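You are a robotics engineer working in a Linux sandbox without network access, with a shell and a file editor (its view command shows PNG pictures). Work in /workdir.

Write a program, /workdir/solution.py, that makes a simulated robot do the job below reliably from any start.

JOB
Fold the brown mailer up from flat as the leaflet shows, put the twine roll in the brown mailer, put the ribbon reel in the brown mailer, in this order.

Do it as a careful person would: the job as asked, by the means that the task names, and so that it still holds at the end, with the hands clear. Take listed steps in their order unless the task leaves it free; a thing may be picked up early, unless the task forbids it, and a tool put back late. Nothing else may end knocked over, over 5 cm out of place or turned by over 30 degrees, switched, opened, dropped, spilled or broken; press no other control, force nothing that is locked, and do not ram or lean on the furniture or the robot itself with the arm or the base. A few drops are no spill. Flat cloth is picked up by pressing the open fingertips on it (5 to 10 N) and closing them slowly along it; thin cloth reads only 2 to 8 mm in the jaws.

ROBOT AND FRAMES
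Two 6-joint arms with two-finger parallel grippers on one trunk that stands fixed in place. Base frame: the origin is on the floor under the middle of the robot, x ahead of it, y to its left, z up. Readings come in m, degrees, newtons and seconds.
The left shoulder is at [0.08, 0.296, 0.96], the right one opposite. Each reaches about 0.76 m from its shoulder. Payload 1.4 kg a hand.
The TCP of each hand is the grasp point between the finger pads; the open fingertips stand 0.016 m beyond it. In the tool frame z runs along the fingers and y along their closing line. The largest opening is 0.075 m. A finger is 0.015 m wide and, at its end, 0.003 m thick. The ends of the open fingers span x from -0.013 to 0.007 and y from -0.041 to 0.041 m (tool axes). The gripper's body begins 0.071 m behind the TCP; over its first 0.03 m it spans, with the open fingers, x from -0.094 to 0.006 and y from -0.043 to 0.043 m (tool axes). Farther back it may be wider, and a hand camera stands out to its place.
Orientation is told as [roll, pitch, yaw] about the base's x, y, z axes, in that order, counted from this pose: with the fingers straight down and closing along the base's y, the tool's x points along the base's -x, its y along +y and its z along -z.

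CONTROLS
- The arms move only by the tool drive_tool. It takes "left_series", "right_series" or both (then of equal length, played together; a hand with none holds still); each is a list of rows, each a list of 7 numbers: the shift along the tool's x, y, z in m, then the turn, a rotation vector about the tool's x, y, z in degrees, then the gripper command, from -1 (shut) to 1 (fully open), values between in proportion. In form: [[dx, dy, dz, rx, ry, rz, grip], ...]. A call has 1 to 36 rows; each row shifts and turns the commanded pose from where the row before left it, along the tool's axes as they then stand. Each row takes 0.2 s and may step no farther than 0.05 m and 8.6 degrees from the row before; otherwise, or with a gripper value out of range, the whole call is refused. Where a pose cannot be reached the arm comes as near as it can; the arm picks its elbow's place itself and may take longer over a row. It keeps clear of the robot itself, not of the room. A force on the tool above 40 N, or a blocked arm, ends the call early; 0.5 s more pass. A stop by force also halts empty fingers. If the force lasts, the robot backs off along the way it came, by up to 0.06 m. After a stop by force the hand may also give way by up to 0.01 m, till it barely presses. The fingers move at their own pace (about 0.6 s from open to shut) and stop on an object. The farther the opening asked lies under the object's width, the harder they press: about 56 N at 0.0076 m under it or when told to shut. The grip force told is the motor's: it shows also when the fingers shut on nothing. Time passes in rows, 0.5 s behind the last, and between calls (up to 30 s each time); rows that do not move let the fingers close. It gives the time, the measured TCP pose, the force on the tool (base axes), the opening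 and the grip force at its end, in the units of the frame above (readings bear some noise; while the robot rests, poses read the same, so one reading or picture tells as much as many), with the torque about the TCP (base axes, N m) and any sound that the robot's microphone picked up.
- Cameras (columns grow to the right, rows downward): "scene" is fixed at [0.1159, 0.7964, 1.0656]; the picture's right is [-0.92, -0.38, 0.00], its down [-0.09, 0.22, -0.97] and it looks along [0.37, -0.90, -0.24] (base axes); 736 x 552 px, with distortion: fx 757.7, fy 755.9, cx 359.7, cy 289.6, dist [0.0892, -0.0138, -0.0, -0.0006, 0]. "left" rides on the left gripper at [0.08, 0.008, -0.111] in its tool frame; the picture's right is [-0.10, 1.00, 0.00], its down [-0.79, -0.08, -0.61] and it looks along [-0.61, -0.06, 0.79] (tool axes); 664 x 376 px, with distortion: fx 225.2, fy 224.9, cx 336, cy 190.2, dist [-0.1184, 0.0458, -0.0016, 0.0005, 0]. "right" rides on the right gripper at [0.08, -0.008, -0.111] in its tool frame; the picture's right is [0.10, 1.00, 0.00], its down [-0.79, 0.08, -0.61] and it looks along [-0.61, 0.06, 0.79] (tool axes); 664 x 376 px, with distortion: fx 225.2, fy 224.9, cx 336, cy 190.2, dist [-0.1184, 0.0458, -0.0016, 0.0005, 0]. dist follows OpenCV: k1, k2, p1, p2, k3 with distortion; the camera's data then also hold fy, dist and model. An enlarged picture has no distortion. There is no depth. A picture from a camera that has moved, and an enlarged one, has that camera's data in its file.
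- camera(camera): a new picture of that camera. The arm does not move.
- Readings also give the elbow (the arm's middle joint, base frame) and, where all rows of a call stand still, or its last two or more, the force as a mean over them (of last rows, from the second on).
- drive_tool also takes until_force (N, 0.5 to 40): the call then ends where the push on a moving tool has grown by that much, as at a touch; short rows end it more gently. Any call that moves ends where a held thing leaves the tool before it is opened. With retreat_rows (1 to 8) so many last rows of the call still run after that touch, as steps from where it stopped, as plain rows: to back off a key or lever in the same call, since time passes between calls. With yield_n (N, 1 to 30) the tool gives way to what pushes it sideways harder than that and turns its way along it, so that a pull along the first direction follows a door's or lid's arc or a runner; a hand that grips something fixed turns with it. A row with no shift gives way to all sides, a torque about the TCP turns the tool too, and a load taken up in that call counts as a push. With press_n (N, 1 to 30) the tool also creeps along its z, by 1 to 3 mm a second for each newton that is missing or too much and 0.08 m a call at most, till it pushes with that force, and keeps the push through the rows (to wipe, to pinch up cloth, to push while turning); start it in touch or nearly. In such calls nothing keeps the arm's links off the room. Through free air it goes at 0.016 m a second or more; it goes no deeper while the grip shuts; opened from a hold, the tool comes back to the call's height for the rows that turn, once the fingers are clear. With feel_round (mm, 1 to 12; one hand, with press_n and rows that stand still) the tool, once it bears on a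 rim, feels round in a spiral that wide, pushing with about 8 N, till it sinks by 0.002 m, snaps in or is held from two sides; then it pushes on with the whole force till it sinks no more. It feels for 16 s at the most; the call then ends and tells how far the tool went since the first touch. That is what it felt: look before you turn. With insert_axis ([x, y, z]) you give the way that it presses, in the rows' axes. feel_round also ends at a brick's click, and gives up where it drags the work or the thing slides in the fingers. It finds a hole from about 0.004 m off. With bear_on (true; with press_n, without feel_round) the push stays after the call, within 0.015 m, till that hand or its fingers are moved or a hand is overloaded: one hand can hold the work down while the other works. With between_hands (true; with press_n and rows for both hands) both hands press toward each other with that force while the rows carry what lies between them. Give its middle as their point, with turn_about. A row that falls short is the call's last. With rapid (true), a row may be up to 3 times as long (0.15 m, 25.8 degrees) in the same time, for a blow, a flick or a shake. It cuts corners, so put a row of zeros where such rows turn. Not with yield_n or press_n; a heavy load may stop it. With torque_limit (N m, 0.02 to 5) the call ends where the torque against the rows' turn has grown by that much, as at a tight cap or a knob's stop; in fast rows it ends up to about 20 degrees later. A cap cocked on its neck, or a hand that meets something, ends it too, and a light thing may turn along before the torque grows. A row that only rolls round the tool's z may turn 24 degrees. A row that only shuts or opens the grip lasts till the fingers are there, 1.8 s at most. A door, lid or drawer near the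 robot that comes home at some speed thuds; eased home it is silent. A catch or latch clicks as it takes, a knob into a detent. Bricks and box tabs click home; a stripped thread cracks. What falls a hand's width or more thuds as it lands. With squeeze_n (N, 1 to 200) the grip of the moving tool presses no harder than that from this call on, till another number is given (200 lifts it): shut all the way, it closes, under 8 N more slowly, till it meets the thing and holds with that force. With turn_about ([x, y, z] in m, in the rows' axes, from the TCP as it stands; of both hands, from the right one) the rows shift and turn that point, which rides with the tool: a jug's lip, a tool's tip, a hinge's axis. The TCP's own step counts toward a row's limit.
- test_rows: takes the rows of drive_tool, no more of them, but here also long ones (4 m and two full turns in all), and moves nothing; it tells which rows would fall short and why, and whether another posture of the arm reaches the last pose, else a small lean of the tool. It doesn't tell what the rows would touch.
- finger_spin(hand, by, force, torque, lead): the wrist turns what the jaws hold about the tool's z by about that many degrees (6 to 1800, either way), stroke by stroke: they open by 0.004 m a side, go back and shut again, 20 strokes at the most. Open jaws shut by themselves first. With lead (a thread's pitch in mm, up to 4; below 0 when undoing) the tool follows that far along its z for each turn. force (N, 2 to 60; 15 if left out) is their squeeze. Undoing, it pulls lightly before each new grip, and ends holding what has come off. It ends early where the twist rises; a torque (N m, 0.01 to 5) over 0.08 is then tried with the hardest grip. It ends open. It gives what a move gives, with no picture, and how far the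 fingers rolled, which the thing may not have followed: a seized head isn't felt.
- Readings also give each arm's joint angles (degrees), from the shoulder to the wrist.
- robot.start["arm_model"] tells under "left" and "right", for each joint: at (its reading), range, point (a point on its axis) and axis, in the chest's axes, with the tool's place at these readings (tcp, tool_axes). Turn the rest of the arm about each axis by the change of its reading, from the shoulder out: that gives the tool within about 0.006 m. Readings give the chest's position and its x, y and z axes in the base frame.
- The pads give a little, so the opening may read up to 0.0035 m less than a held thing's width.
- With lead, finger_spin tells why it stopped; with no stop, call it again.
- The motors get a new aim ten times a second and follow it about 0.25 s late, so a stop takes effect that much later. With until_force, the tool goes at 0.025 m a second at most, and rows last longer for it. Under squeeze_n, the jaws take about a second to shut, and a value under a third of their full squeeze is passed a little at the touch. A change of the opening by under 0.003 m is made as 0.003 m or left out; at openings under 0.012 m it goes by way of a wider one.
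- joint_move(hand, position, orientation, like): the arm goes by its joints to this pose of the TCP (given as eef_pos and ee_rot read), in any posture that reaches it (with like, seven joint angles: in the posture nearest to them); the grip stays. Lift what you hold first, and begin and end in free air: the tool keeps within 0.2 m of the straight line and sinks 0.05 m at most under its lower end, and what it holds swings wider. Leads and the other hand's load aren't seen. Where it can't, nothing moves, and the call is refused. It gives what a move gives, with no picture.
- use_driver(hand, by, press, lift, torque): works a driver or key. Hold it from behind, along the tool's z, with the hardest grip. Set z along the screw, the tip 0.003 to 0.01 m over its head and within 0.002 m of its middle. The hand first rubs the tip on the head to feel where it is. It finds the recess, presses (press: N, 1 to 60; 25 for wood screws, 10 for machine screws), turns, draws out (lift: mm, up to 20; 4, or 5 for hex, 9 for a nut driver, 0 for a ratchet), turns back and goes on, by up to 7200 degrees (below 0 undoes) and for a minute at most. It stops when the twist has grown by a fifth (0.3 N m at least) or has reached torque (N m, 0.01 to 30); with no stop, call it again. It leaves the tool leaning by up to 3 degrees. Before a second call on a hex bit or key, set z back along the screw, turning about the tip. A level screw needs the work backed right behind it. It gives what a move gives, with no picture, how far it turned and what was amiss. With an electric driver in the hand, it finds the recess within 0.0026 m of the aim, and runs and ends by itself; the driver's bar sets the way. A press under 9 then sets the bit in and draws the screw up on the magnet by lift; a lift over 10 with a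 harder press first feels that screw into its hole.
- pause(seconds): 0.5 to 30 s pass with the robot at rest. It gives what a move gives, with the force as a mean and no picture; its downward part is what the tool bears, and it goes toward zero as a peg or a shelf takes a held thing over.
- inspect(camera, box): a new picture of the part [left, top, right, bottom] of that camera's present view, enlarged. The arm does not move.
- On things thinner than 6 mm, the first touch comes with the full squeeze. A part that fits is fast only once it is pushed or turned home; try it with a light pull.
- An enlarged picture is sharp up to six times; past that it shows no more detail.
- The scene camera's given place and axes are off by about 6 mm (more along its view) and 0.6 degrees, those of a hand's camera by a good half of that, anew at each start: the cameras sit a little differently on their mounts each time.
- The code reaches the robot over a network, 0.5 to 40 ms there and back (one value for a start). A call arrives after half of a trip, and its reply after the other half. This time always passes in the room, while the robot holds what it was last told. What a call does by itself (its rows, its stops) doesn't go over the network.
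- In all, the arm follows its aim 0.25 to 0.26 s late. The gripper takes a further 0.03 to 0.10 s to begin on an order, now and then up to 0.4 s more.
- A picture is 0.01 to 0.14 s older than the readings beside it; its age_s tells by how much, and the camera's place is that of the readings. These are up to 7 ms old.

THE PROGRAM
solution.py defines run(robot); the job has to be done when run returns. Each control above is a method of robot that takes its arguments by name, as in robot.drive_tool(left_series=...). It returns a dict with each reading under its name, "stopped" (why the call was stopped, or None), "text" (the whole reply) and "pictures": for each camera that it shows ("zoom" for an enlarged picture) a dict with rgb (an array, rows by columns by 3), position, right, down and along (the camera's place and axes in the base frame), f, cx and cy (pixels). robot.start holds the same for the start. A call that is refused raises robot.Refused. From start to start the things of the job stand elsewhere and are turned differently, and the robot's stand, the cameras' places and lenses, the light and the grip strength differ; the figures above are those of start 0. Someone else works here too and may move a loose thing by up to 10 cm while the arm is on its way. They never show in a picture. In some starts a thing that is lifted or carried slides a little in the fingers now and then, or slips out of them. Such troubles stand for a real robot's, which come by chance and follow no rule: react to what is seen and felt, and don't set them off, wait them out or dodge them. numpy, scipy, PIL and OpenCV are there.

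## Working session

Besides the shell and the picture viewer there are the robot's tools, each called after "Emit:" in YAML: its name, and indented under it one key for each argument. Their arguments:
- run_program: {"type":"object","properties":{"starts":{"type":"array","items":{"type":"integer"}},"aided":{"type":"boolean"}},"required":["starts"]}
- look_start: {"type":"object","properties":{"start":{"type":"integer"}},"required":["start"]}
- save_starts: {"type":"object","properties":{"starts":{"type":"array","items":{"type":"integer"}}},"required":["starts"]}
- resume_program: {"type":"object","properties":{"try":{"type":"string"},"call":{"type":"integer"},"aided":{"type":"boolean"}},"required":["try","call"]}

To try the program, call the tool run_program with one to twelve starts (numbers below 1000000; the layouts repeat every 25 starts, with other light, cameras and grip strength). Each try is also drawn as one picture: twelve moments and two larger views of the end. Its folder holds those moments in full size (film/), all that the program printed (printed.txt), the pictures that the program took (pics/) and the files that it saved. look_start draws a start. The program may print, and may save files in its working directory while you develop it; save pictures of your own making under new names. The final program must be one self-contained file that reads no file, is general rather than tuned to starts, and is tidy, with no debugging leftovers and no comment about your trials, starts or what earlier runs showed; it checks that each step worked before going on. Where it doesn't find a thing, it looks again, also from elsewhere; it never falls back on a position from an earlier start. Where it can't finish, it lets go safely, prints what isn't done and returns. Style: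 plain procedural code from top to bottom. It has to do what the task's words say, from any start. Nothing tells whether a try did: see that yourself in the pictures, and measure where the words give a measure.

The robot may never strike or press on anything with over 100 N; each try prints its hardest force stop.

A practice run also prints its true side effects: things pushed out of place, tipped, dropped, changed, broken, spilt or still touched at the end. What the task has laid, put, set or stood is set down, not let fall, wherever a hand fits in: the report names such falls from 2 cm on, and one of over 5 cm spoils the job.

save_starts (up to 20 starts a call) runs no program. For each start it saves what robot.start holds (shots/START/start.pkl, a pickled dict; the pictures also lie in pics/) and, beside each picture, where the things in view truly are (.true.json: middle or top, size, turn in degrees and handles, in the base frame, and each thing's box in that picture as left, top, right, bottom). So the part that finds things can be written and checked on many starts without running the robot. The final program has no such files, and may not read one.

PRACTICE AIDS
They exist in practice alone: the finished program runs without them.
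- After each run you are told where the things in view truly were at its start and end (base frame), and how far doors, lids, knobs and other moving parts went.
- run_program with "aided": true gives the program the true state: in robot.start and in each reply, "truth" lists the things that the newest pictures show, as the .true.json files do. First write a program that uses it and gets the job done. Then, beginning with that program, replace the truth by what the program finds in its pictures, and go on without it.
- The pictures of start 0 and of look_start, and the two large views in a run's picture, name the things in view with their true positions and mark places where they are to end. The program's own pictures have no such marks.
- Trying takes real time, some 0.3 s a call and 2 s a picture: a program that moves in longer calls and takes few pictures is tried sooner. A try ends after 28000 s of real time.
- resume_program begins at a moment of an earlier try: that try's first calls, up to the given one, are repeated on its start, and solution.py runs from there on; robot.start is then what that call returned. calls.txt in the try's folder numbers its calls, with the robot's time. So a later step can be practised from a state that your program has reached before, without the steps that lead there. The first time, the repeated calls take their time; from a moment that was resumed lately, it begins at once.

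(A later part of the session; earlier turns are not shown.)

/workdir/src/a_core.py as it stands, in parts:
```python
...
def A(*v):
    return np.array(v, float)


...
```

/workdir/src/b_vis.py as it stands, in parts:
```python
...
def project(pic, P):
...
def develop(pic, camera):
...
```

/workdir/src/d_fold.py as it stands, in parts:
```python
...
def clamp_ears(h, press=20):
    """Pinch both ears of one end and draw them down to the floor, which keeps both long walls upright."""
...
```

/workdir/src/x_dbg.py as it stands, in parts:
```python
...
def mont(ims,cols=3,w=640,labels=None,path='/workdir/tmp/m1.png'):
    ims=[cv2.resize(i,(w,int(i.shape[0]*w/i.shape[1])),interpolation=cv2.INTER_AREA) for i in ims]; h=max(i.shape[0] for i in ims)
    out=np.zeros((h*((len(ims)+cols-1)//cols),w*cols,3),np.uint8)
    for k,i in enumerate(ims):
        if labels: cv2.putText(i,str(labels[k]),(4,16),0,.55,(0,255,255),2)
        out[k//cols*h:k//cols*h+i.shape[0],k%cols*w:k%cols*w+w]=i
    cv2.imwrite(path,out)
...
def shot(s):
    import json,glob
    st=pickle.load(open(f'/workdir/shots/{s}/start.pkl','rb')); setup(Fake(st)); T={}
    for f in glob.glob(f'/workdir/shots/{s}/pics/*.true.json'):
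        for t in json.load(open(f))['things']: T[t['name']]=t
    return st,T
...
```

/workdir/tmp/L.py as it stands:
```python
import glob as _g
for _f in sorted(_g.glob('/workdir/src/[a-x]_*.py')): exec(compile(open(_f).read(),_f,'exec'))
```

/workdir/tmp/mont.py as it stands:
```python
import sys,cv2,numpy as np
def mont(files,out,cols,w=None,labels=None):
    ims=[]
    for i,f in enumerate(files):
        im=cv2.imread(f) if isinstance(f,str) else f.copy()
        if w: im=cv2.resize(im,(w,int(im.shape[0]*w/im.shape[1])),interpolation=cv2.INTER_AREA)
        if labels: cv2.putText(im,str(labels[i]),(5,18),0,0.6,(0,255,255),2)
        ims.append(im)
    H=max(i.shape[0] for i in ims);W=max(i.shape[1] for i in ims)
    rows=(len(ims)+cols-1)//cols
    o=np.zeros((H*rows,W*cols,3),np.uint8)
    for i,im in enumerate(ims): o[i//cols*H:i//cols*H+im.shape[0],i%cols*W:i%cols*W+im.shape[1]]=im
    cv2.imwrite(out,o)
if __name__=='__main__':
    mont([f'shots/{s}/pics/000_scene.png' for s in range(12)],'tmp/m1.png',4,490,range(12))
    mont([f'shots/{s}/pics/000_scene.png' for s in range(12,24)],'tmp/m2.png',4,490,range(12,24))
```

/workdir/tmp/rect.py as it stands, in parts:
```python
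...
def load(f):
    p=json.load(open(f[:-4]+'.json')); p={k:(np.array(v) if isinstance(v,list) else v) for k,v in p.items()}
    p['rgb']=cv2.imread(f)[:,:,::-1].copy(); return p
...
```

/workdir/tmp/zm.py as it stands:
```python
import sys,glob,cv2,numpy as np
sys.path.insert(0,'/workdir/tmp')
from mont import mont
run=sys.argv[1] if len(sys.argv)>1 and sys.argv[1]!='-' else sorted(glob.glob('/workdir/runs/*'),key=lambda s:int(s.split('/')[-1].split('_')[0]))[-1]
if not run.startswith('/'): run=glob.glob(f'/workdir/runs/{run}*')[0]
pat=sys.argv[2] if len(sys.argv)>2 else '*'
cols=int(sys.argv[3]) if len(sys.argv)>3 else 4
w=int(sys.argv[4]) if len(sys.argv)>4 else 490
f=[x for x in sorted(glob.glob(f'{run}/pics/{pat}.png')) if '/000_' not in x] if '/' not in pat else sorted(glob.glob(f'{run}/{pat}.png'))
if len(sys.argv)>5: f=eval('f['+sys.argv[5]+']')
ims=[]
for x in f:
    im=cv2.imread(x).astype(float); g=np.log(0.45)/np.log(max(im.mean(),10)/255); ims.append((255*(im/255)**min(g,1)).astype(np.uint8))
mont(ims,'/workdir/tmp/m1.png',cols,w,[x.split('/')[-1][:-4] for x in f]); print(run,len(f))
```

Emit:
resume_program:
  try: "050_start9"
  call: 373
  aided: true

```text
start 9: the program ran to its end; ended at 783 s after 87 calls; force stops 0; side effects: box is still touched; box left front ear is still touched; box left back ear is still touched; box left side is still touched; picture: runs/052_start9/film.png
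truly, at the start (base frame, m): brown mailer middle [0.409, 0.026, 0.741], turned -8.0 degrees; twine roll middle [0.496, 0.342, 0.759], turned -33.0 degrees; brown mailer inside top [0.409, 0.03, 0.743], turned -8.0 degrees; ribbon reel middle [0.649, -0.199, 0.75], turned -120.0 degrees; brown mailer left back ear middle [0.313, 0.117, 0.741], turned to 0.0 degrees (shut 90.0, open 0.0); brown mailer left lid wing middle [0.335, 0.193, 0.741], turned to 0.0 degrees (shut 90.0, open 0.0); brown mailer left outer wall middle [0.295, 0.042, 0.741], turned to -0.0 degrees (shut 90.0, open 0.0); brown mailer left wall top middle [0.265, 0.047, 0.741], turned to -0.0 degrees (shut 90.0, open 0.0); brown mailer left inner wall middle [0.237, 0.051, 0.741], turned to -0.0 degrees (shut 90.0, open 0.0); brown mailer back wall middle [0.42, 0.104, 0.741], turned to -0.0 degrees (shut 90.0, open 0.0); brown mailer lid middle [0.43, 0.179, 0.741], turned to -0.0 degrees (shut 90.0, open 0.0); brown mailer left front ear middle [0.292, -0.034, 0.741], turned to -0.0 degrees (shut 90.0, open 0.0); brown mailer tuck flap middle [0.441, 0.251, 0.741], turned to -0.0 degrees (shut 90.0, open 0.0); brown mailer front wall middle [0.398, -0.051, 0.741], turned to 0.0 degrees (shut 90.0, open 0.0); brown mailer right lid wing middle [0.526, 0.167, 0.741], turned to 0.0 degrees (shut 90.0, open 0.0); brown mailer right back ear middle [0.526, 0.087, 0.741], turned to 0.0 degrees (shut 90.0, open 0.0)
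truly, at the end (base frame, m): brown mailer middle [0.437, 0.001, 0.742], turned -88.0 degrees; twine roll middle [0.345, 0.403, 0.759], turned -33.0 degrees; brown mailer inside top [0.441, 0.001, 0.744], turned -88.0 degrees; ribbon reel middle [0.649, -0.199, 0.75], turned -120.0 degrees; brown mailer left front ear middle [0.404, 0.086, 0.768], turned to 87.4 degrees (shut 90.0, open 0.0); brown mailer left outer wall middle [0.434, 0.116, 0.742], turned to 0.7 degrees (shut 90.0, open 0.0); brown mailer left back ear middle [0.464, 0.088, 0.767], turned to 87.4 degrees (shut 90.0, open 0.0); brown mailer right wall top middle [0.44, -0.083, 0.797], turned to 80.5 degrees (shut 90.0, open 0.0); brown mailer left wall top middle [0.433, 0.146, 0.742], turned to 0.2 degrees (shut 90.0, open 0.0); brown mailer right front ear middle [0.409, -0.084, 0.769], turned to 89.4 degrees (shut 90.0, open 0.0); brown mailer right inner wall middle [0.44, -0.08, 0.771], turned to 98.6 degrees (shut 90.0, open 0.0); brown mailer right outer wall middle [0.44, -0.087, 0.77], turned to 89.5 degrees (shut 90.0, open 0.0); brown mailer right lid wing middle [0.496, -0.092, 0.847], turned to -1.4 degrees (shut 90.0, open 0.0); brown mailer right back ear middle [0.469, -0.083, 0.768], turned to 89.4 degrees (shut 90.0, open 0.0); brown mailer left inner wall middle [0.432, 0.175, 0.742], turned to 0.0 degrees (shut 90.0, open 0.0); brown mailer front wall middle [0.384, 0.0, 0.768], turned to 86.7 degrees (shut 90.0, open 0.0)
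truly, parts that move: brown mailer left back ear turns from 90 (shut) to 0 (open) degrees: 0 at the start, 0 to 87.5 on the way, 87.4 at the end; brown mailer left lid wing turns from 90 (shut) to 0 (open) degrees: 0 at the start, 0 to 0.5 on the way, 0.4 at the end; brown mailer left outer wall turns from 90 (shut) to 0 (open) degrees: -0 at the start, -0.6 to 0.8 on the way, 0.7 at the end; brown mailer left wall top turns from 90 (shut) to 0 (open) degrees: -0 at the start, -0.1 to 0.2 on the way, 0.2 at the end; brown mailer left inner wall turns from 90 (shut) to 0 (open) degrees: -0 at the start, -0.1 to -0 on the way, 0 at the end; brown mailer back wall turns from 90 (shut) to 0 (open) degrees: -0 at the start, -0 to 90.3 on the way, 90.1 at the end; brown mailer lid turns from 90 (shut) to 0 (open) degrees: -0 at the start, -2.6 to -0 on the way, -1.9 at the end; brown mailer left front ear turns from 90 (shut) to 0 (open) degrees: -0 at the start, -0 to 87.6 on the way, 87.4 at the end
,-165,52] f[1,1,-2]
  seen right [423.58  -8.15] -90.6 vs truth [-2.98 -3.12 -2.23] 0.2 168 0.82
== MARK refolded call 415 t 720.7
  (-101, 2.5) w36 |  | M[-3,3,-1] y-0 t0  r:[-7,-103,3] f[-2,0,4]
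  (-96, 24) w36 | ro6 rt3 ri21 | M[-3,3,0] y-0 t0  r:[-7,-96,24] f[2,0,-3]
  (-76, 32) w30 | ro10 rt5 ri26 |   r:[-8,-79,29] f[1,-1,-3]
radial 60.0 0
  deep w24.6 | ro24 rt3 ri18 |   r:[0,-55,26] f[-1,-4,0]
radial 54.7 -4.0
  deep w13.3 | ro27 |   r:[1,-50,25] f[-5,0,1]
radial 53.7 -4.5
  deep w13.2 |  |   r:[1,-49,25] f[0,-2,0]
  clamped w2.5 r52.2 | ro31 rt6 ri3 |   r:[1,-45,28] f[-2,-2,0]
  roll (27, 35) w2.7 | ro27 rt23 | M[-3,3,-1] y-0 t0  r:[2,-47,25] f[2,-1,0]
  roll (22, 20) w2.7 | ro20 rt47 |   r:[2,-50,20] f[3,-3,0]
  roll (17, 5) w2.7 | ro16 rt66 |   r:[2,-51,17] f[-3,-3,3]
  roll (12, -8) w2.7 | rw-2 ro11 rt82 ri4 |   r:[2,-51,13] f[-7,-5,6]
  roll (10, -18) w2.5 | rt91 |   r:[2,-51,14] f[0,-1,4]
  waited |  |  
rolled | ro9 rt51 ri15 |   r:[2,-69,78] f[5,3,-4]
== MARK curled call 433 t 747.7
  (-52, 3) w75 |  |   r:[-11,-49,5] f[0,-1,-2]
  (-46, 15) w75 | ro21 | M[-3,3,0] y-0 t0  r:[-9,-44,15] f[3,-1,-2]
  (-36, 28) w75 | ro34 |   r:[-8,-36,26] f[2,-3,-3]
  (-22, 37) w75 | rbe87 ro59 |   r:[-9,-23,38] f[1,-3,2]
  (39, 58) w75 x[-0.05 -0.12] | rbe90 ro90 |   r:[-9,-2,40] f[-1,-2,2]
  (38, 56) w52 x[-0.13 -0.33] |  |   r:[-10,-1,40] f[2,-2,-3]
  (37, 38) w45 x[-0.24 -0.09] | rt65 ri19 | M[-3,3,-1] y-0 t0  r:[-12,-1,35] f[1,-1,-6]
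  (36, 19) w34 x[-0.36 -0.04] | rt87 ri27 |   r:[-11,-1,36] f[-1,-3,6]
  (34, 0) w27 x[-0.58 -0.33] | rfe93 rt98 ri37 |   r:[-10,0,36] f[-2,-2,3]
  (24, 0) w26 x[-0.71 -0.55] | ri52 |   r:[-10,-1,26] f[-1,0,5]
CUT stopped in row 3 (right hand): the held thing left the tool; the comma []
  (14, 0) w25 x[-0.74  0.  ] | rfe89 rt84 ri78 | M[-2,6,0] y1 t1  r:[-14,-2,9] f[0,0,0]
  (14, 0) w19 x[-0.61  0.6 ] | rt77 ri92 | M[-2,6,0] y1 t0  r:[-14,-3,8] f[4,3,1]
  down 4 {'squeeze_n': 12} 17.1 g8.1 | rt75 ri96 |   r:[-9,5,10] f[0,0,3]
== MARK squeezed call 449 t 772.4
  down 10 {'squeeze_n': 20} 8.7 g32.3 | rt81 ri100 | M[-2,5,-1] y1 t0  r:[-13,3,6] f[1,1,4] heard: click
  down 18 {} 8.7 g32.8 |  |   r:[-16,3,4] f[1,2,12]
  down 0 {} 8.7 g32.2 |  |   r:[-10,2,9] f[0,1,-2]
  open |  | M[-2,5,0] y1 t0  r:[-11,2,11] f[0,-1,-2]
  up |  |   r:[-8,3,86] f[1,1,-2]
  seen right [429.11  -8.43] -89.7 vs truth [ 0.59 -2.34 -0.34] 0.1 192 0.92
  seen scene [429.4   -5.89] -89.8 vs truth [0.87 0.2  0.26] 0.0 269 1.02
== MARK side call 460 t 783.2
```

```bash
cd /workdir
cp -r src src_052; grep -v '^ *$' runs/052_start9/printed.txt | cut -c1-150 | sed -n 1,26p; cat tmp/cd.py | head -50; cat tmp/lay2.py; python3 tmp/lay2.py
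```

```text
start | F82 B71 lid-3 tuck23 lfe86 lbe76 rfe68 rbe77 |  
  on ears w2.4 | lbe85 | M[4,2,0] y0 t0  l:[-10,4,22] f[1,-1,1]
  ears 14 w2.4 |  | M[5,4,-1] y0 t0  l:[-11,3,21] f[7,-5,6]
  ears 5 w2.9 | F86 B90 lbe87 | M[4,6,-1] y-1 t0  l:[-8,5,5] f[0,0,5]
  ears 3 w2.9 |  | M[4,6,0] y-1 t0  l:[-8,4,4] f[1,1,12]
clamp ears w2.2 | lfe88 | M[4,6,-1] y-1 t0  l:[-3,1,1] f[2,0,20]
== MARK clamped call 384 t 662.9
  seen right [422.32  -7.14] -90.3 vs truth [-4.24 -2.11 -2.2 ] 0.5 158 0.79
  start | ri16 | M[-2,4,-1] y-0 t0  r:[30,-126,24] f[1,-1,3]
  ear 60 | rbe79 |   r:[19,-101,24] f[1,0,0]
  ear 90 | rfe71 rbe101 |   r:[17,-84,26] f[1,0,4]
  ear 110 | rfe85 rbe117 |   r:[21,-72,27] f[-2,-1,2]
  ear 132 | rfe83 rbe143 |   r:[29,-60,30] f[-3,-1,2]
  held |  |   r:[29,-60,30] f[-2,0,1]
ear done | rfe67 rbe85 |   r:[27,-165,52] f[5,2,-7]
  start |  |   r:[-36,-128,26] f[0,-1,2]
  ear 60 | rfe68 |   r:[-20,-102,28] f[2,0,2]
  ear 90 | rfe102 |   r:[-20,-84,26] f[-2,-2,1]
  ear 110 | rfe130 |   r:[-21,-72,26] f[0,0,0]
  ear 132 | rfe161 |   r:[-31,-59,23] f[2,-1,-1]
  held |  |   r:[-31,-59,24] f[2,0,0]
ear done | rfe97 |   r:[-34,-165,52] f[1,1,-2]
  seen right [423.58  -8.15] -90.6 vs truth [-2.98 -3.12 -2.23] 0.2 168 0.82
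== MARK refolded call 415 t 720.7
  (-101, 2.5) w36 |  | M[-3,3,-1] y-0 t0  r:[-7,-103,3] f[-2,0,4]
  (-96, 24) w36 | ro6 rt3 ri21 | M[-3,3,0] y-0 t0  r:[-7,-96,24] f[2,0,-3]
exec(open('tmp/L.py').read())
from scipy.spatial import ConvexHull
D,_=pickle.load(open('runs/037_start9/back.pkl','rb')); S.update(D)
def lumps(opening):
    def block(xs,ys,zs): return [(x,y,z) for x in xs for y in ys for z in zs]
    parts=[block((-94,6),(-44,44),(-71,-101)),block((-78,-10),(-34,34),(-101,-200)),block((-20,90),(-6,6),(-112,-128)),block((72,108),(-18,18),(-102,-138))]
    for s in (-1,1):
        lv=[block(xs,(s*opening/2,s*(opening/2+t)),(z,)) for xs,t,z in (((-10,1),3,16),((-33,3),11,-15),((-50,4),14,-26),((-90,5),18,-41),((-92,6),24,-71))]
        parts+=[a+b for a,b in zip(lv,lv[1:])]
    return [np.array(p,float) for p in parts]
_H={}
def hulls(o):
    o=round(o)
    if o not in _H: _H[o]=[ConvexHull(p).equations for p in lumps(o)]
    return _H[o]
PTS={}
for n,p in BLANK.items():
    l=(p['loops'][0][:,:2]*1000).astype(np.float32); lo,hi=l.min(0),l.max(0)
    g=[(u,v,1.5) for u in np.arange(lo[0],hi[0],4) for v in np.arange(lo[1],hi[1],4) if cv2.pointPolygonTest(l,(float(u),float(v)),False)>0]
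    PTS[n]=np.vstack([np.array(g).reshape(-1,3)/1000,p['points']])
def dist(p,R,o,P):
    Q=(P-p)@R*1000
    d=np.min([(Q@e[:,:3].T+e[:,3]).max(1) for e in hulls(o)],0)-1.5
    return d
def clear(p,R,o,X,folds):
    T=panels(X,folds); out={}
    for n,(Rn,t) in T.items():
        d=dist(p,R,o,PTS[n]@Rn.T+t); i=d.argmin(); out[n]=(d[i],PTS[n][i]*1000)
    out['table']=(min((l@R.T)[:,2].min() for l in lumps(o))+(p[2]-TABLE)*1000,None)
    return out
def hands_gap(a,b):
    (p,R,o),(q,Q,w)=a,b
    P=np.vstack([(l[:,None]*t+l[None]*(1-t)).reshape(-1,3) for l in lumps(w) for t in (.25,.5,1)])/1000@Q.T+q
    return dist(p,R,o,P).min()+1.5
XE=flat_pose(.42,0,-90); FE=(np.eye(3),XE[1])
exec(open('tmp/L.py').read())
for s in range(25):
    st,T=shot(s)
    g=lambda n:(np.round(T[n]['centre'][:2],2).tolist() if n in T else None)
    print(s,g('brown mailer'),T['brown mailer']['yaw'],g('twine roll'),g('ribbon reel'))
0 [0.5, 0.14] 169.0 [0.39, 0.31] [0.47, -0.16]
1 [0.45, -0.0] -104.0 [0.45, 0.3] [0.45, -0.25]
2 [0.47, -0.1] -18.0 [0.36, 0.21] [0.34, -0.37]
3 [0.49, -0.02] -95.0 [0.48, 0.25] [0.38, -0.28]
4 [0.48, 0.03] -81.0 [0.65, 0.24] [0.54, -0.25]
5 [0.38, -0.08] -137.0 [0.45, 0.18] [0.38, -0.38]
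6 [0.44, -0.14] -55.0 [0.46, 0.23] [0.49, -0.39]
7 [0.47, -0.06] -99.0 [0.59, 0.18] [0.51, -0.32]
8 [0.4, -0.01] 32.0 [0.41, 0.33] [0.38, -0.29]
9 [0.41, 0.03] -8.0 [0.5, 0.34] [0.65, -0.2]
10 [0.4, 0.02] -76.0 [0.45, 0.28] [0.59, -0.15]
11 [0.36, -0.08] -109.0 [0.35, 0.26] [0.34, -0.33]
12 [0.51, 0.12] 52.0 [0.57, 0.31] [0.56, -0.14]
13 [0.42, 0.01] -22.0 [0.48, 0.33] [0.32, -0.25]
14 [0.45, 0.1] -106.0 [0.41, 0.31] [0.53, -0.11]
15 [0.44, -0.09] -114.0 [0.58, 0.2] [0.47, -0.34]
16 [0.42, 0.14] 29.0 [0.38, 0.41] [0.47, -0.24]
17 [0.5, 0.08] -3.0 [0.44, 0.43] [0.56, -0.2]
18 [0.48, 0.19] 157.0 [0.51, 0.41] [0.5, -0.1]
19 [0.39, 0.11] 49.0 [0.4, 0.38] [0.4, -0.12]
20 [0.36, -0.04] -126.0 [0.38, 0.21] [0.37, -0.29]
21 [0.52, -0.14] 114.0 [0.44, 0.26] [0.34, -0.35]
22 [0.38, -0.05] -93.0 [0.46, 0.23] [0.5, -0.3]
23 [0.42, -0.12] 13.0 [0.4, 0.26] [0.3, -0.32]
24 [0.4, 0.1] -169.0 [0.31, 0.35] [0.5, -0.22]
```

```bash
cd /workdir && python3 tmp/zm.py 052 '5*' 2 700; ls runs/052_start9/pics | tr '\n' ' '; python3 - <<'E'
import json
d=json.load(open('/workdir/shots/9/pics/'+sorted(f for f in __import__('os').listdir('/workdir/shots/9/pics') if 'scene' in f and 'true' in f)[0]))
print(d.keys())
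for t in d['things']:
    if 'mailer ' not in t['name']: print(t)
E
```

```text
/workdir/runs/052_start9 4
444_right.json 444_right.png 473_right.json 473_right.png 511_scene.json 511_scene.png 513_right.json 513_right.png 518_right.json 518_right.png 519_scene.json 519_scene.png dict_keys(['time_s', 'things'])
{'name': 'brown mailer', 'centre': [0.409, 0.026, 0.741], 'size': [0.176, 0.103, 0.003], 'yaw': -8.0, 'tilt': 0, 'foot_top_z': [0.74, 0.743], 'box': [328, 348, 510, 420]}
{'name': 'twine roll', 'centre': [0.496, 0.342, 0.759], 'size': [0.05, 0.05, 0.038], 'yaw': -33.0, 'tilt': 0, 'foot_top_z': [0.74, 0.778], 'box': [106, 430, 172, 493]}
{'name': 'ribbon reel', 'centre': [0.649, -0.199, 0.75], 'size': [0.054, 0.054, 0.02], 'yaw': -120.0, 'tilt': 0, 'foot_top_z': [0.74, 0.76], 'box': [338, 280, 373, 303]}
```

View /workdir/tmp/m1.png

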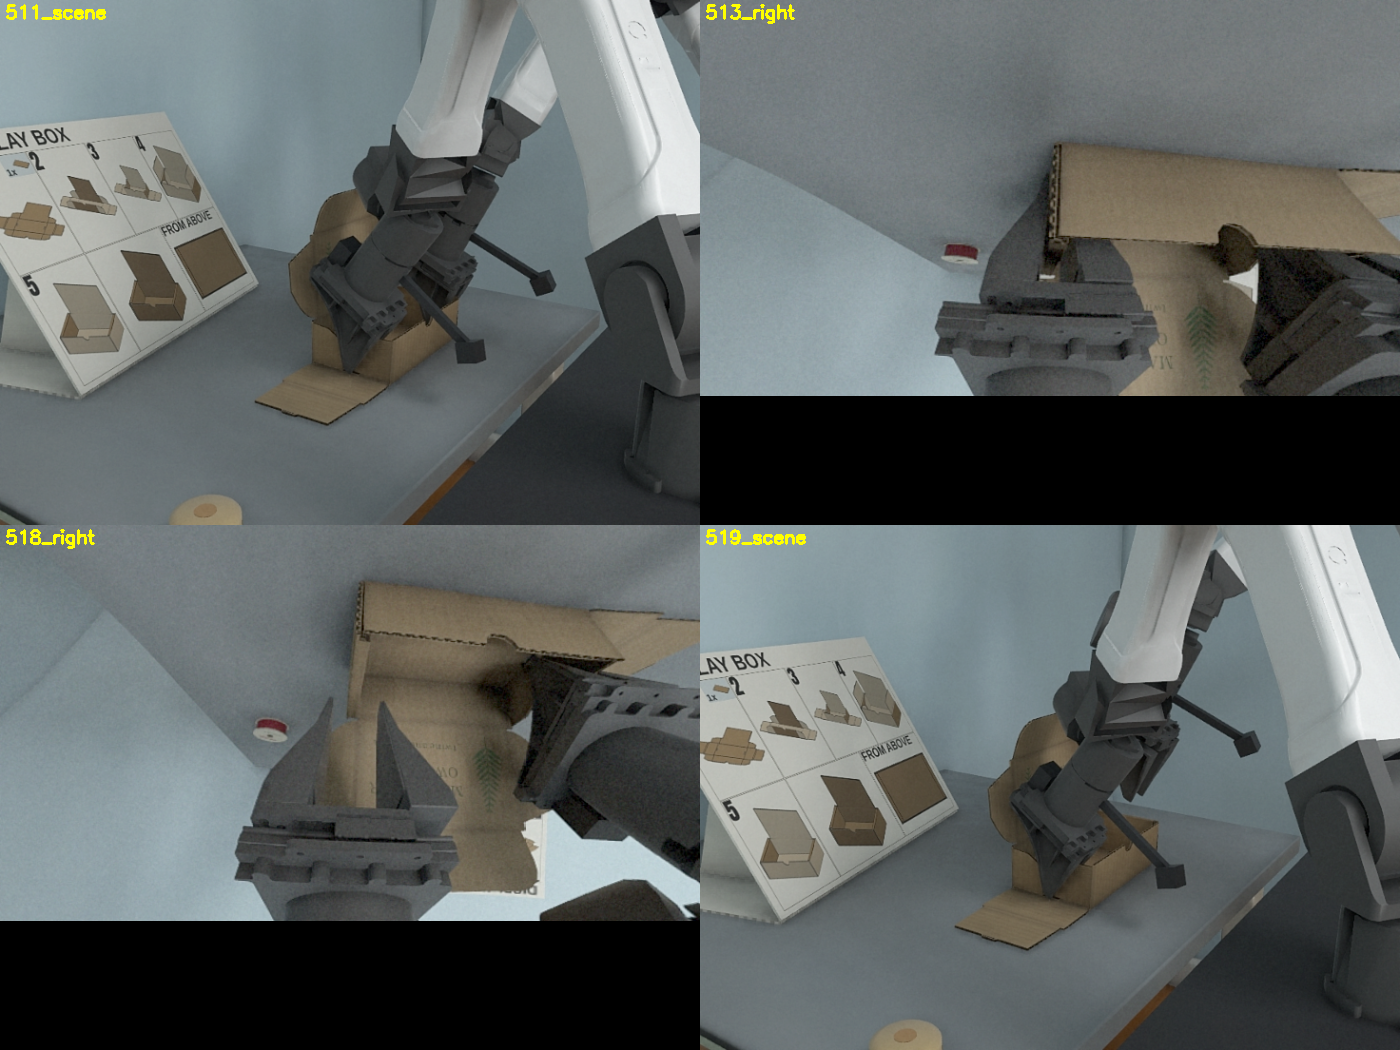

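```bash
cd /workdir && cat > tmp/it1.py <<'E'
exec(open('tmp/L.py').read())
ims=[]
for s in range(0,24,1):
    st,T=shot(s)
    for name,cam in (('twine roll','left'),('ribbon reel','right')):
        pic=develop(st['pictures'][cam],cam); c=project(pic,A(*T[name]['centre']))[0].astype(int)
        im=np.pad(pic['rgb'],((60,60),(60,60),(0,0)))[max(c[1]+10,0):c[1]+110,max(c[0]+10,0):c[0]+110,::-1]
        if im.shape[:2]!=(100,100): im=np.zeros((100,100,3),np.uint8)
        ims.append(cv2.resize(im,(160,160),interpolation=cv2.INTER_CUBIC))
mont(ims,10,160,[f'{i//2}' for i in range(len(ims))])
ims=[]
for s in (0,4,6,16,17,23):
    st,T=shot(s)
    for cam in ('left','right'): ims.append(st['pictures'][cam]['rgb'][:,:,::-1].copy())
mont(ims,4,440,path='/workdir/tmp/m2.png')
E
python3 tmp/it1.py
```

```text
(no output)
```

View /workdir/tmp/m1.png

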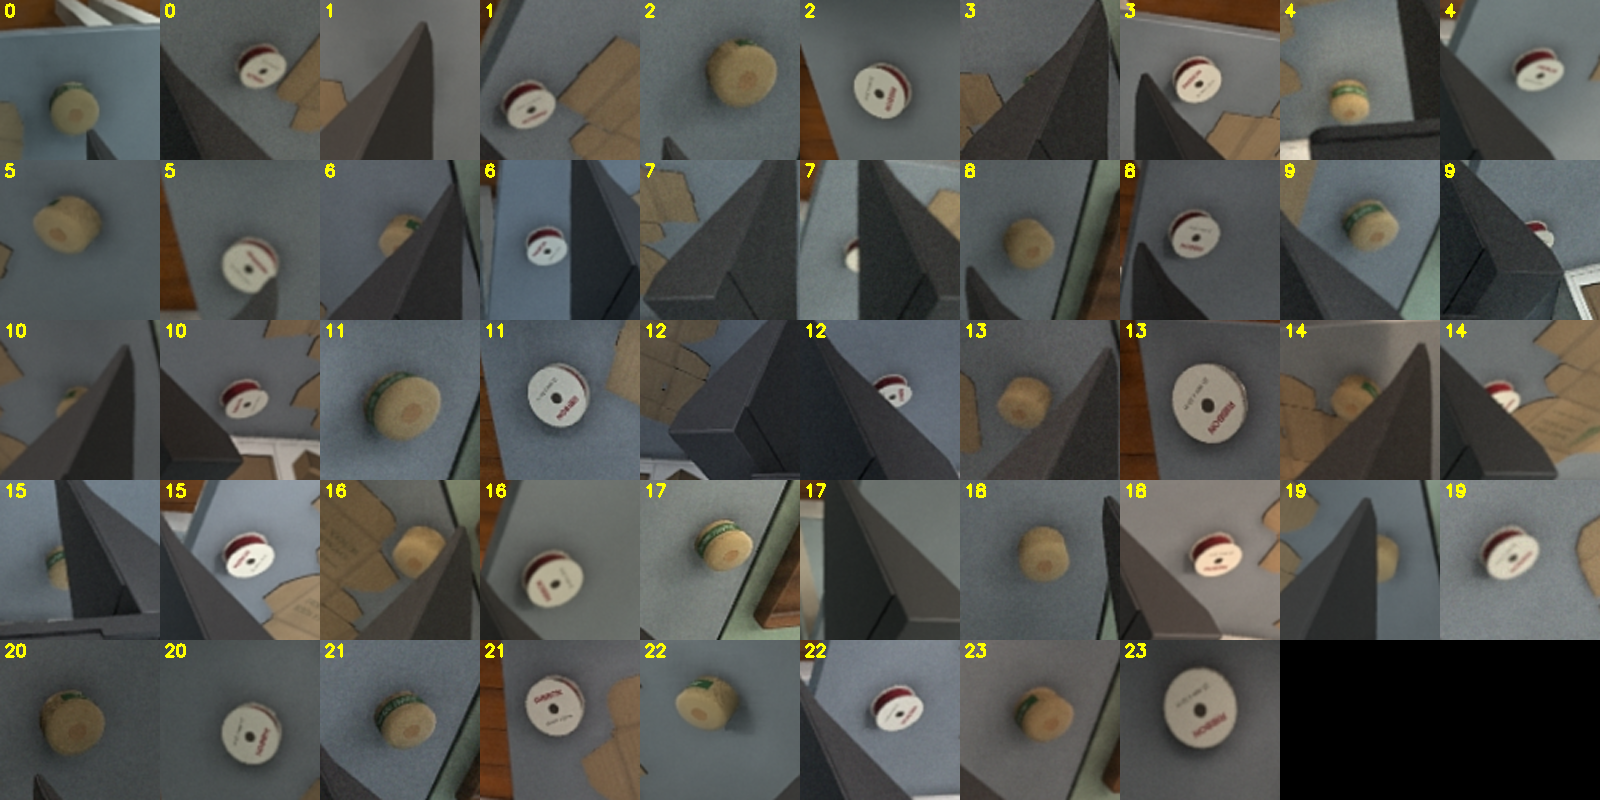

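View /workdir/tmp/m2.png

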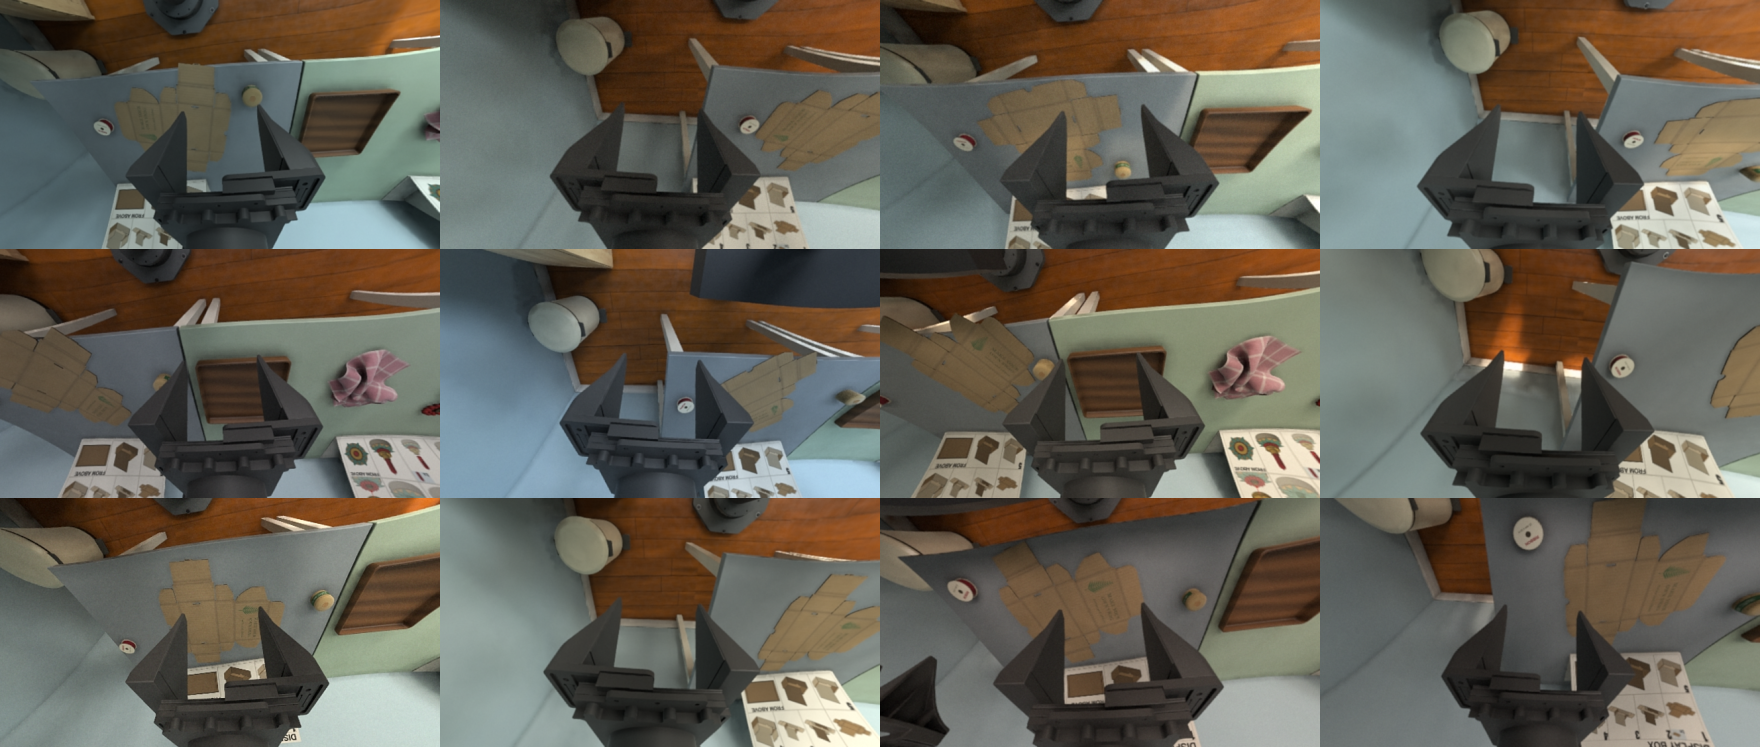

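```bash
cd /workdir && ls && wc -l src/* && cat mk.sh && cat tmp/L.py
```

```text
dev
mk.sh
pics
runs
shots
solution.py
src
src_052
start0
tmp
  209 src/a_core.py
  313 src/b_vis.py
  107 src/c_cal.py
  368 src/d_fold.py
   85 src/x_dbg.py
 1082 total
#!/bin/bash
cat /workdir/src/[a-x]_*.py "$1" > /workdir/solution.py
import glob as _g
for _f in sorted(_g.glob('/workdir/src/[a-x]_*.py')): exec(compile(open(_f).read(),_f,'exec'))
```

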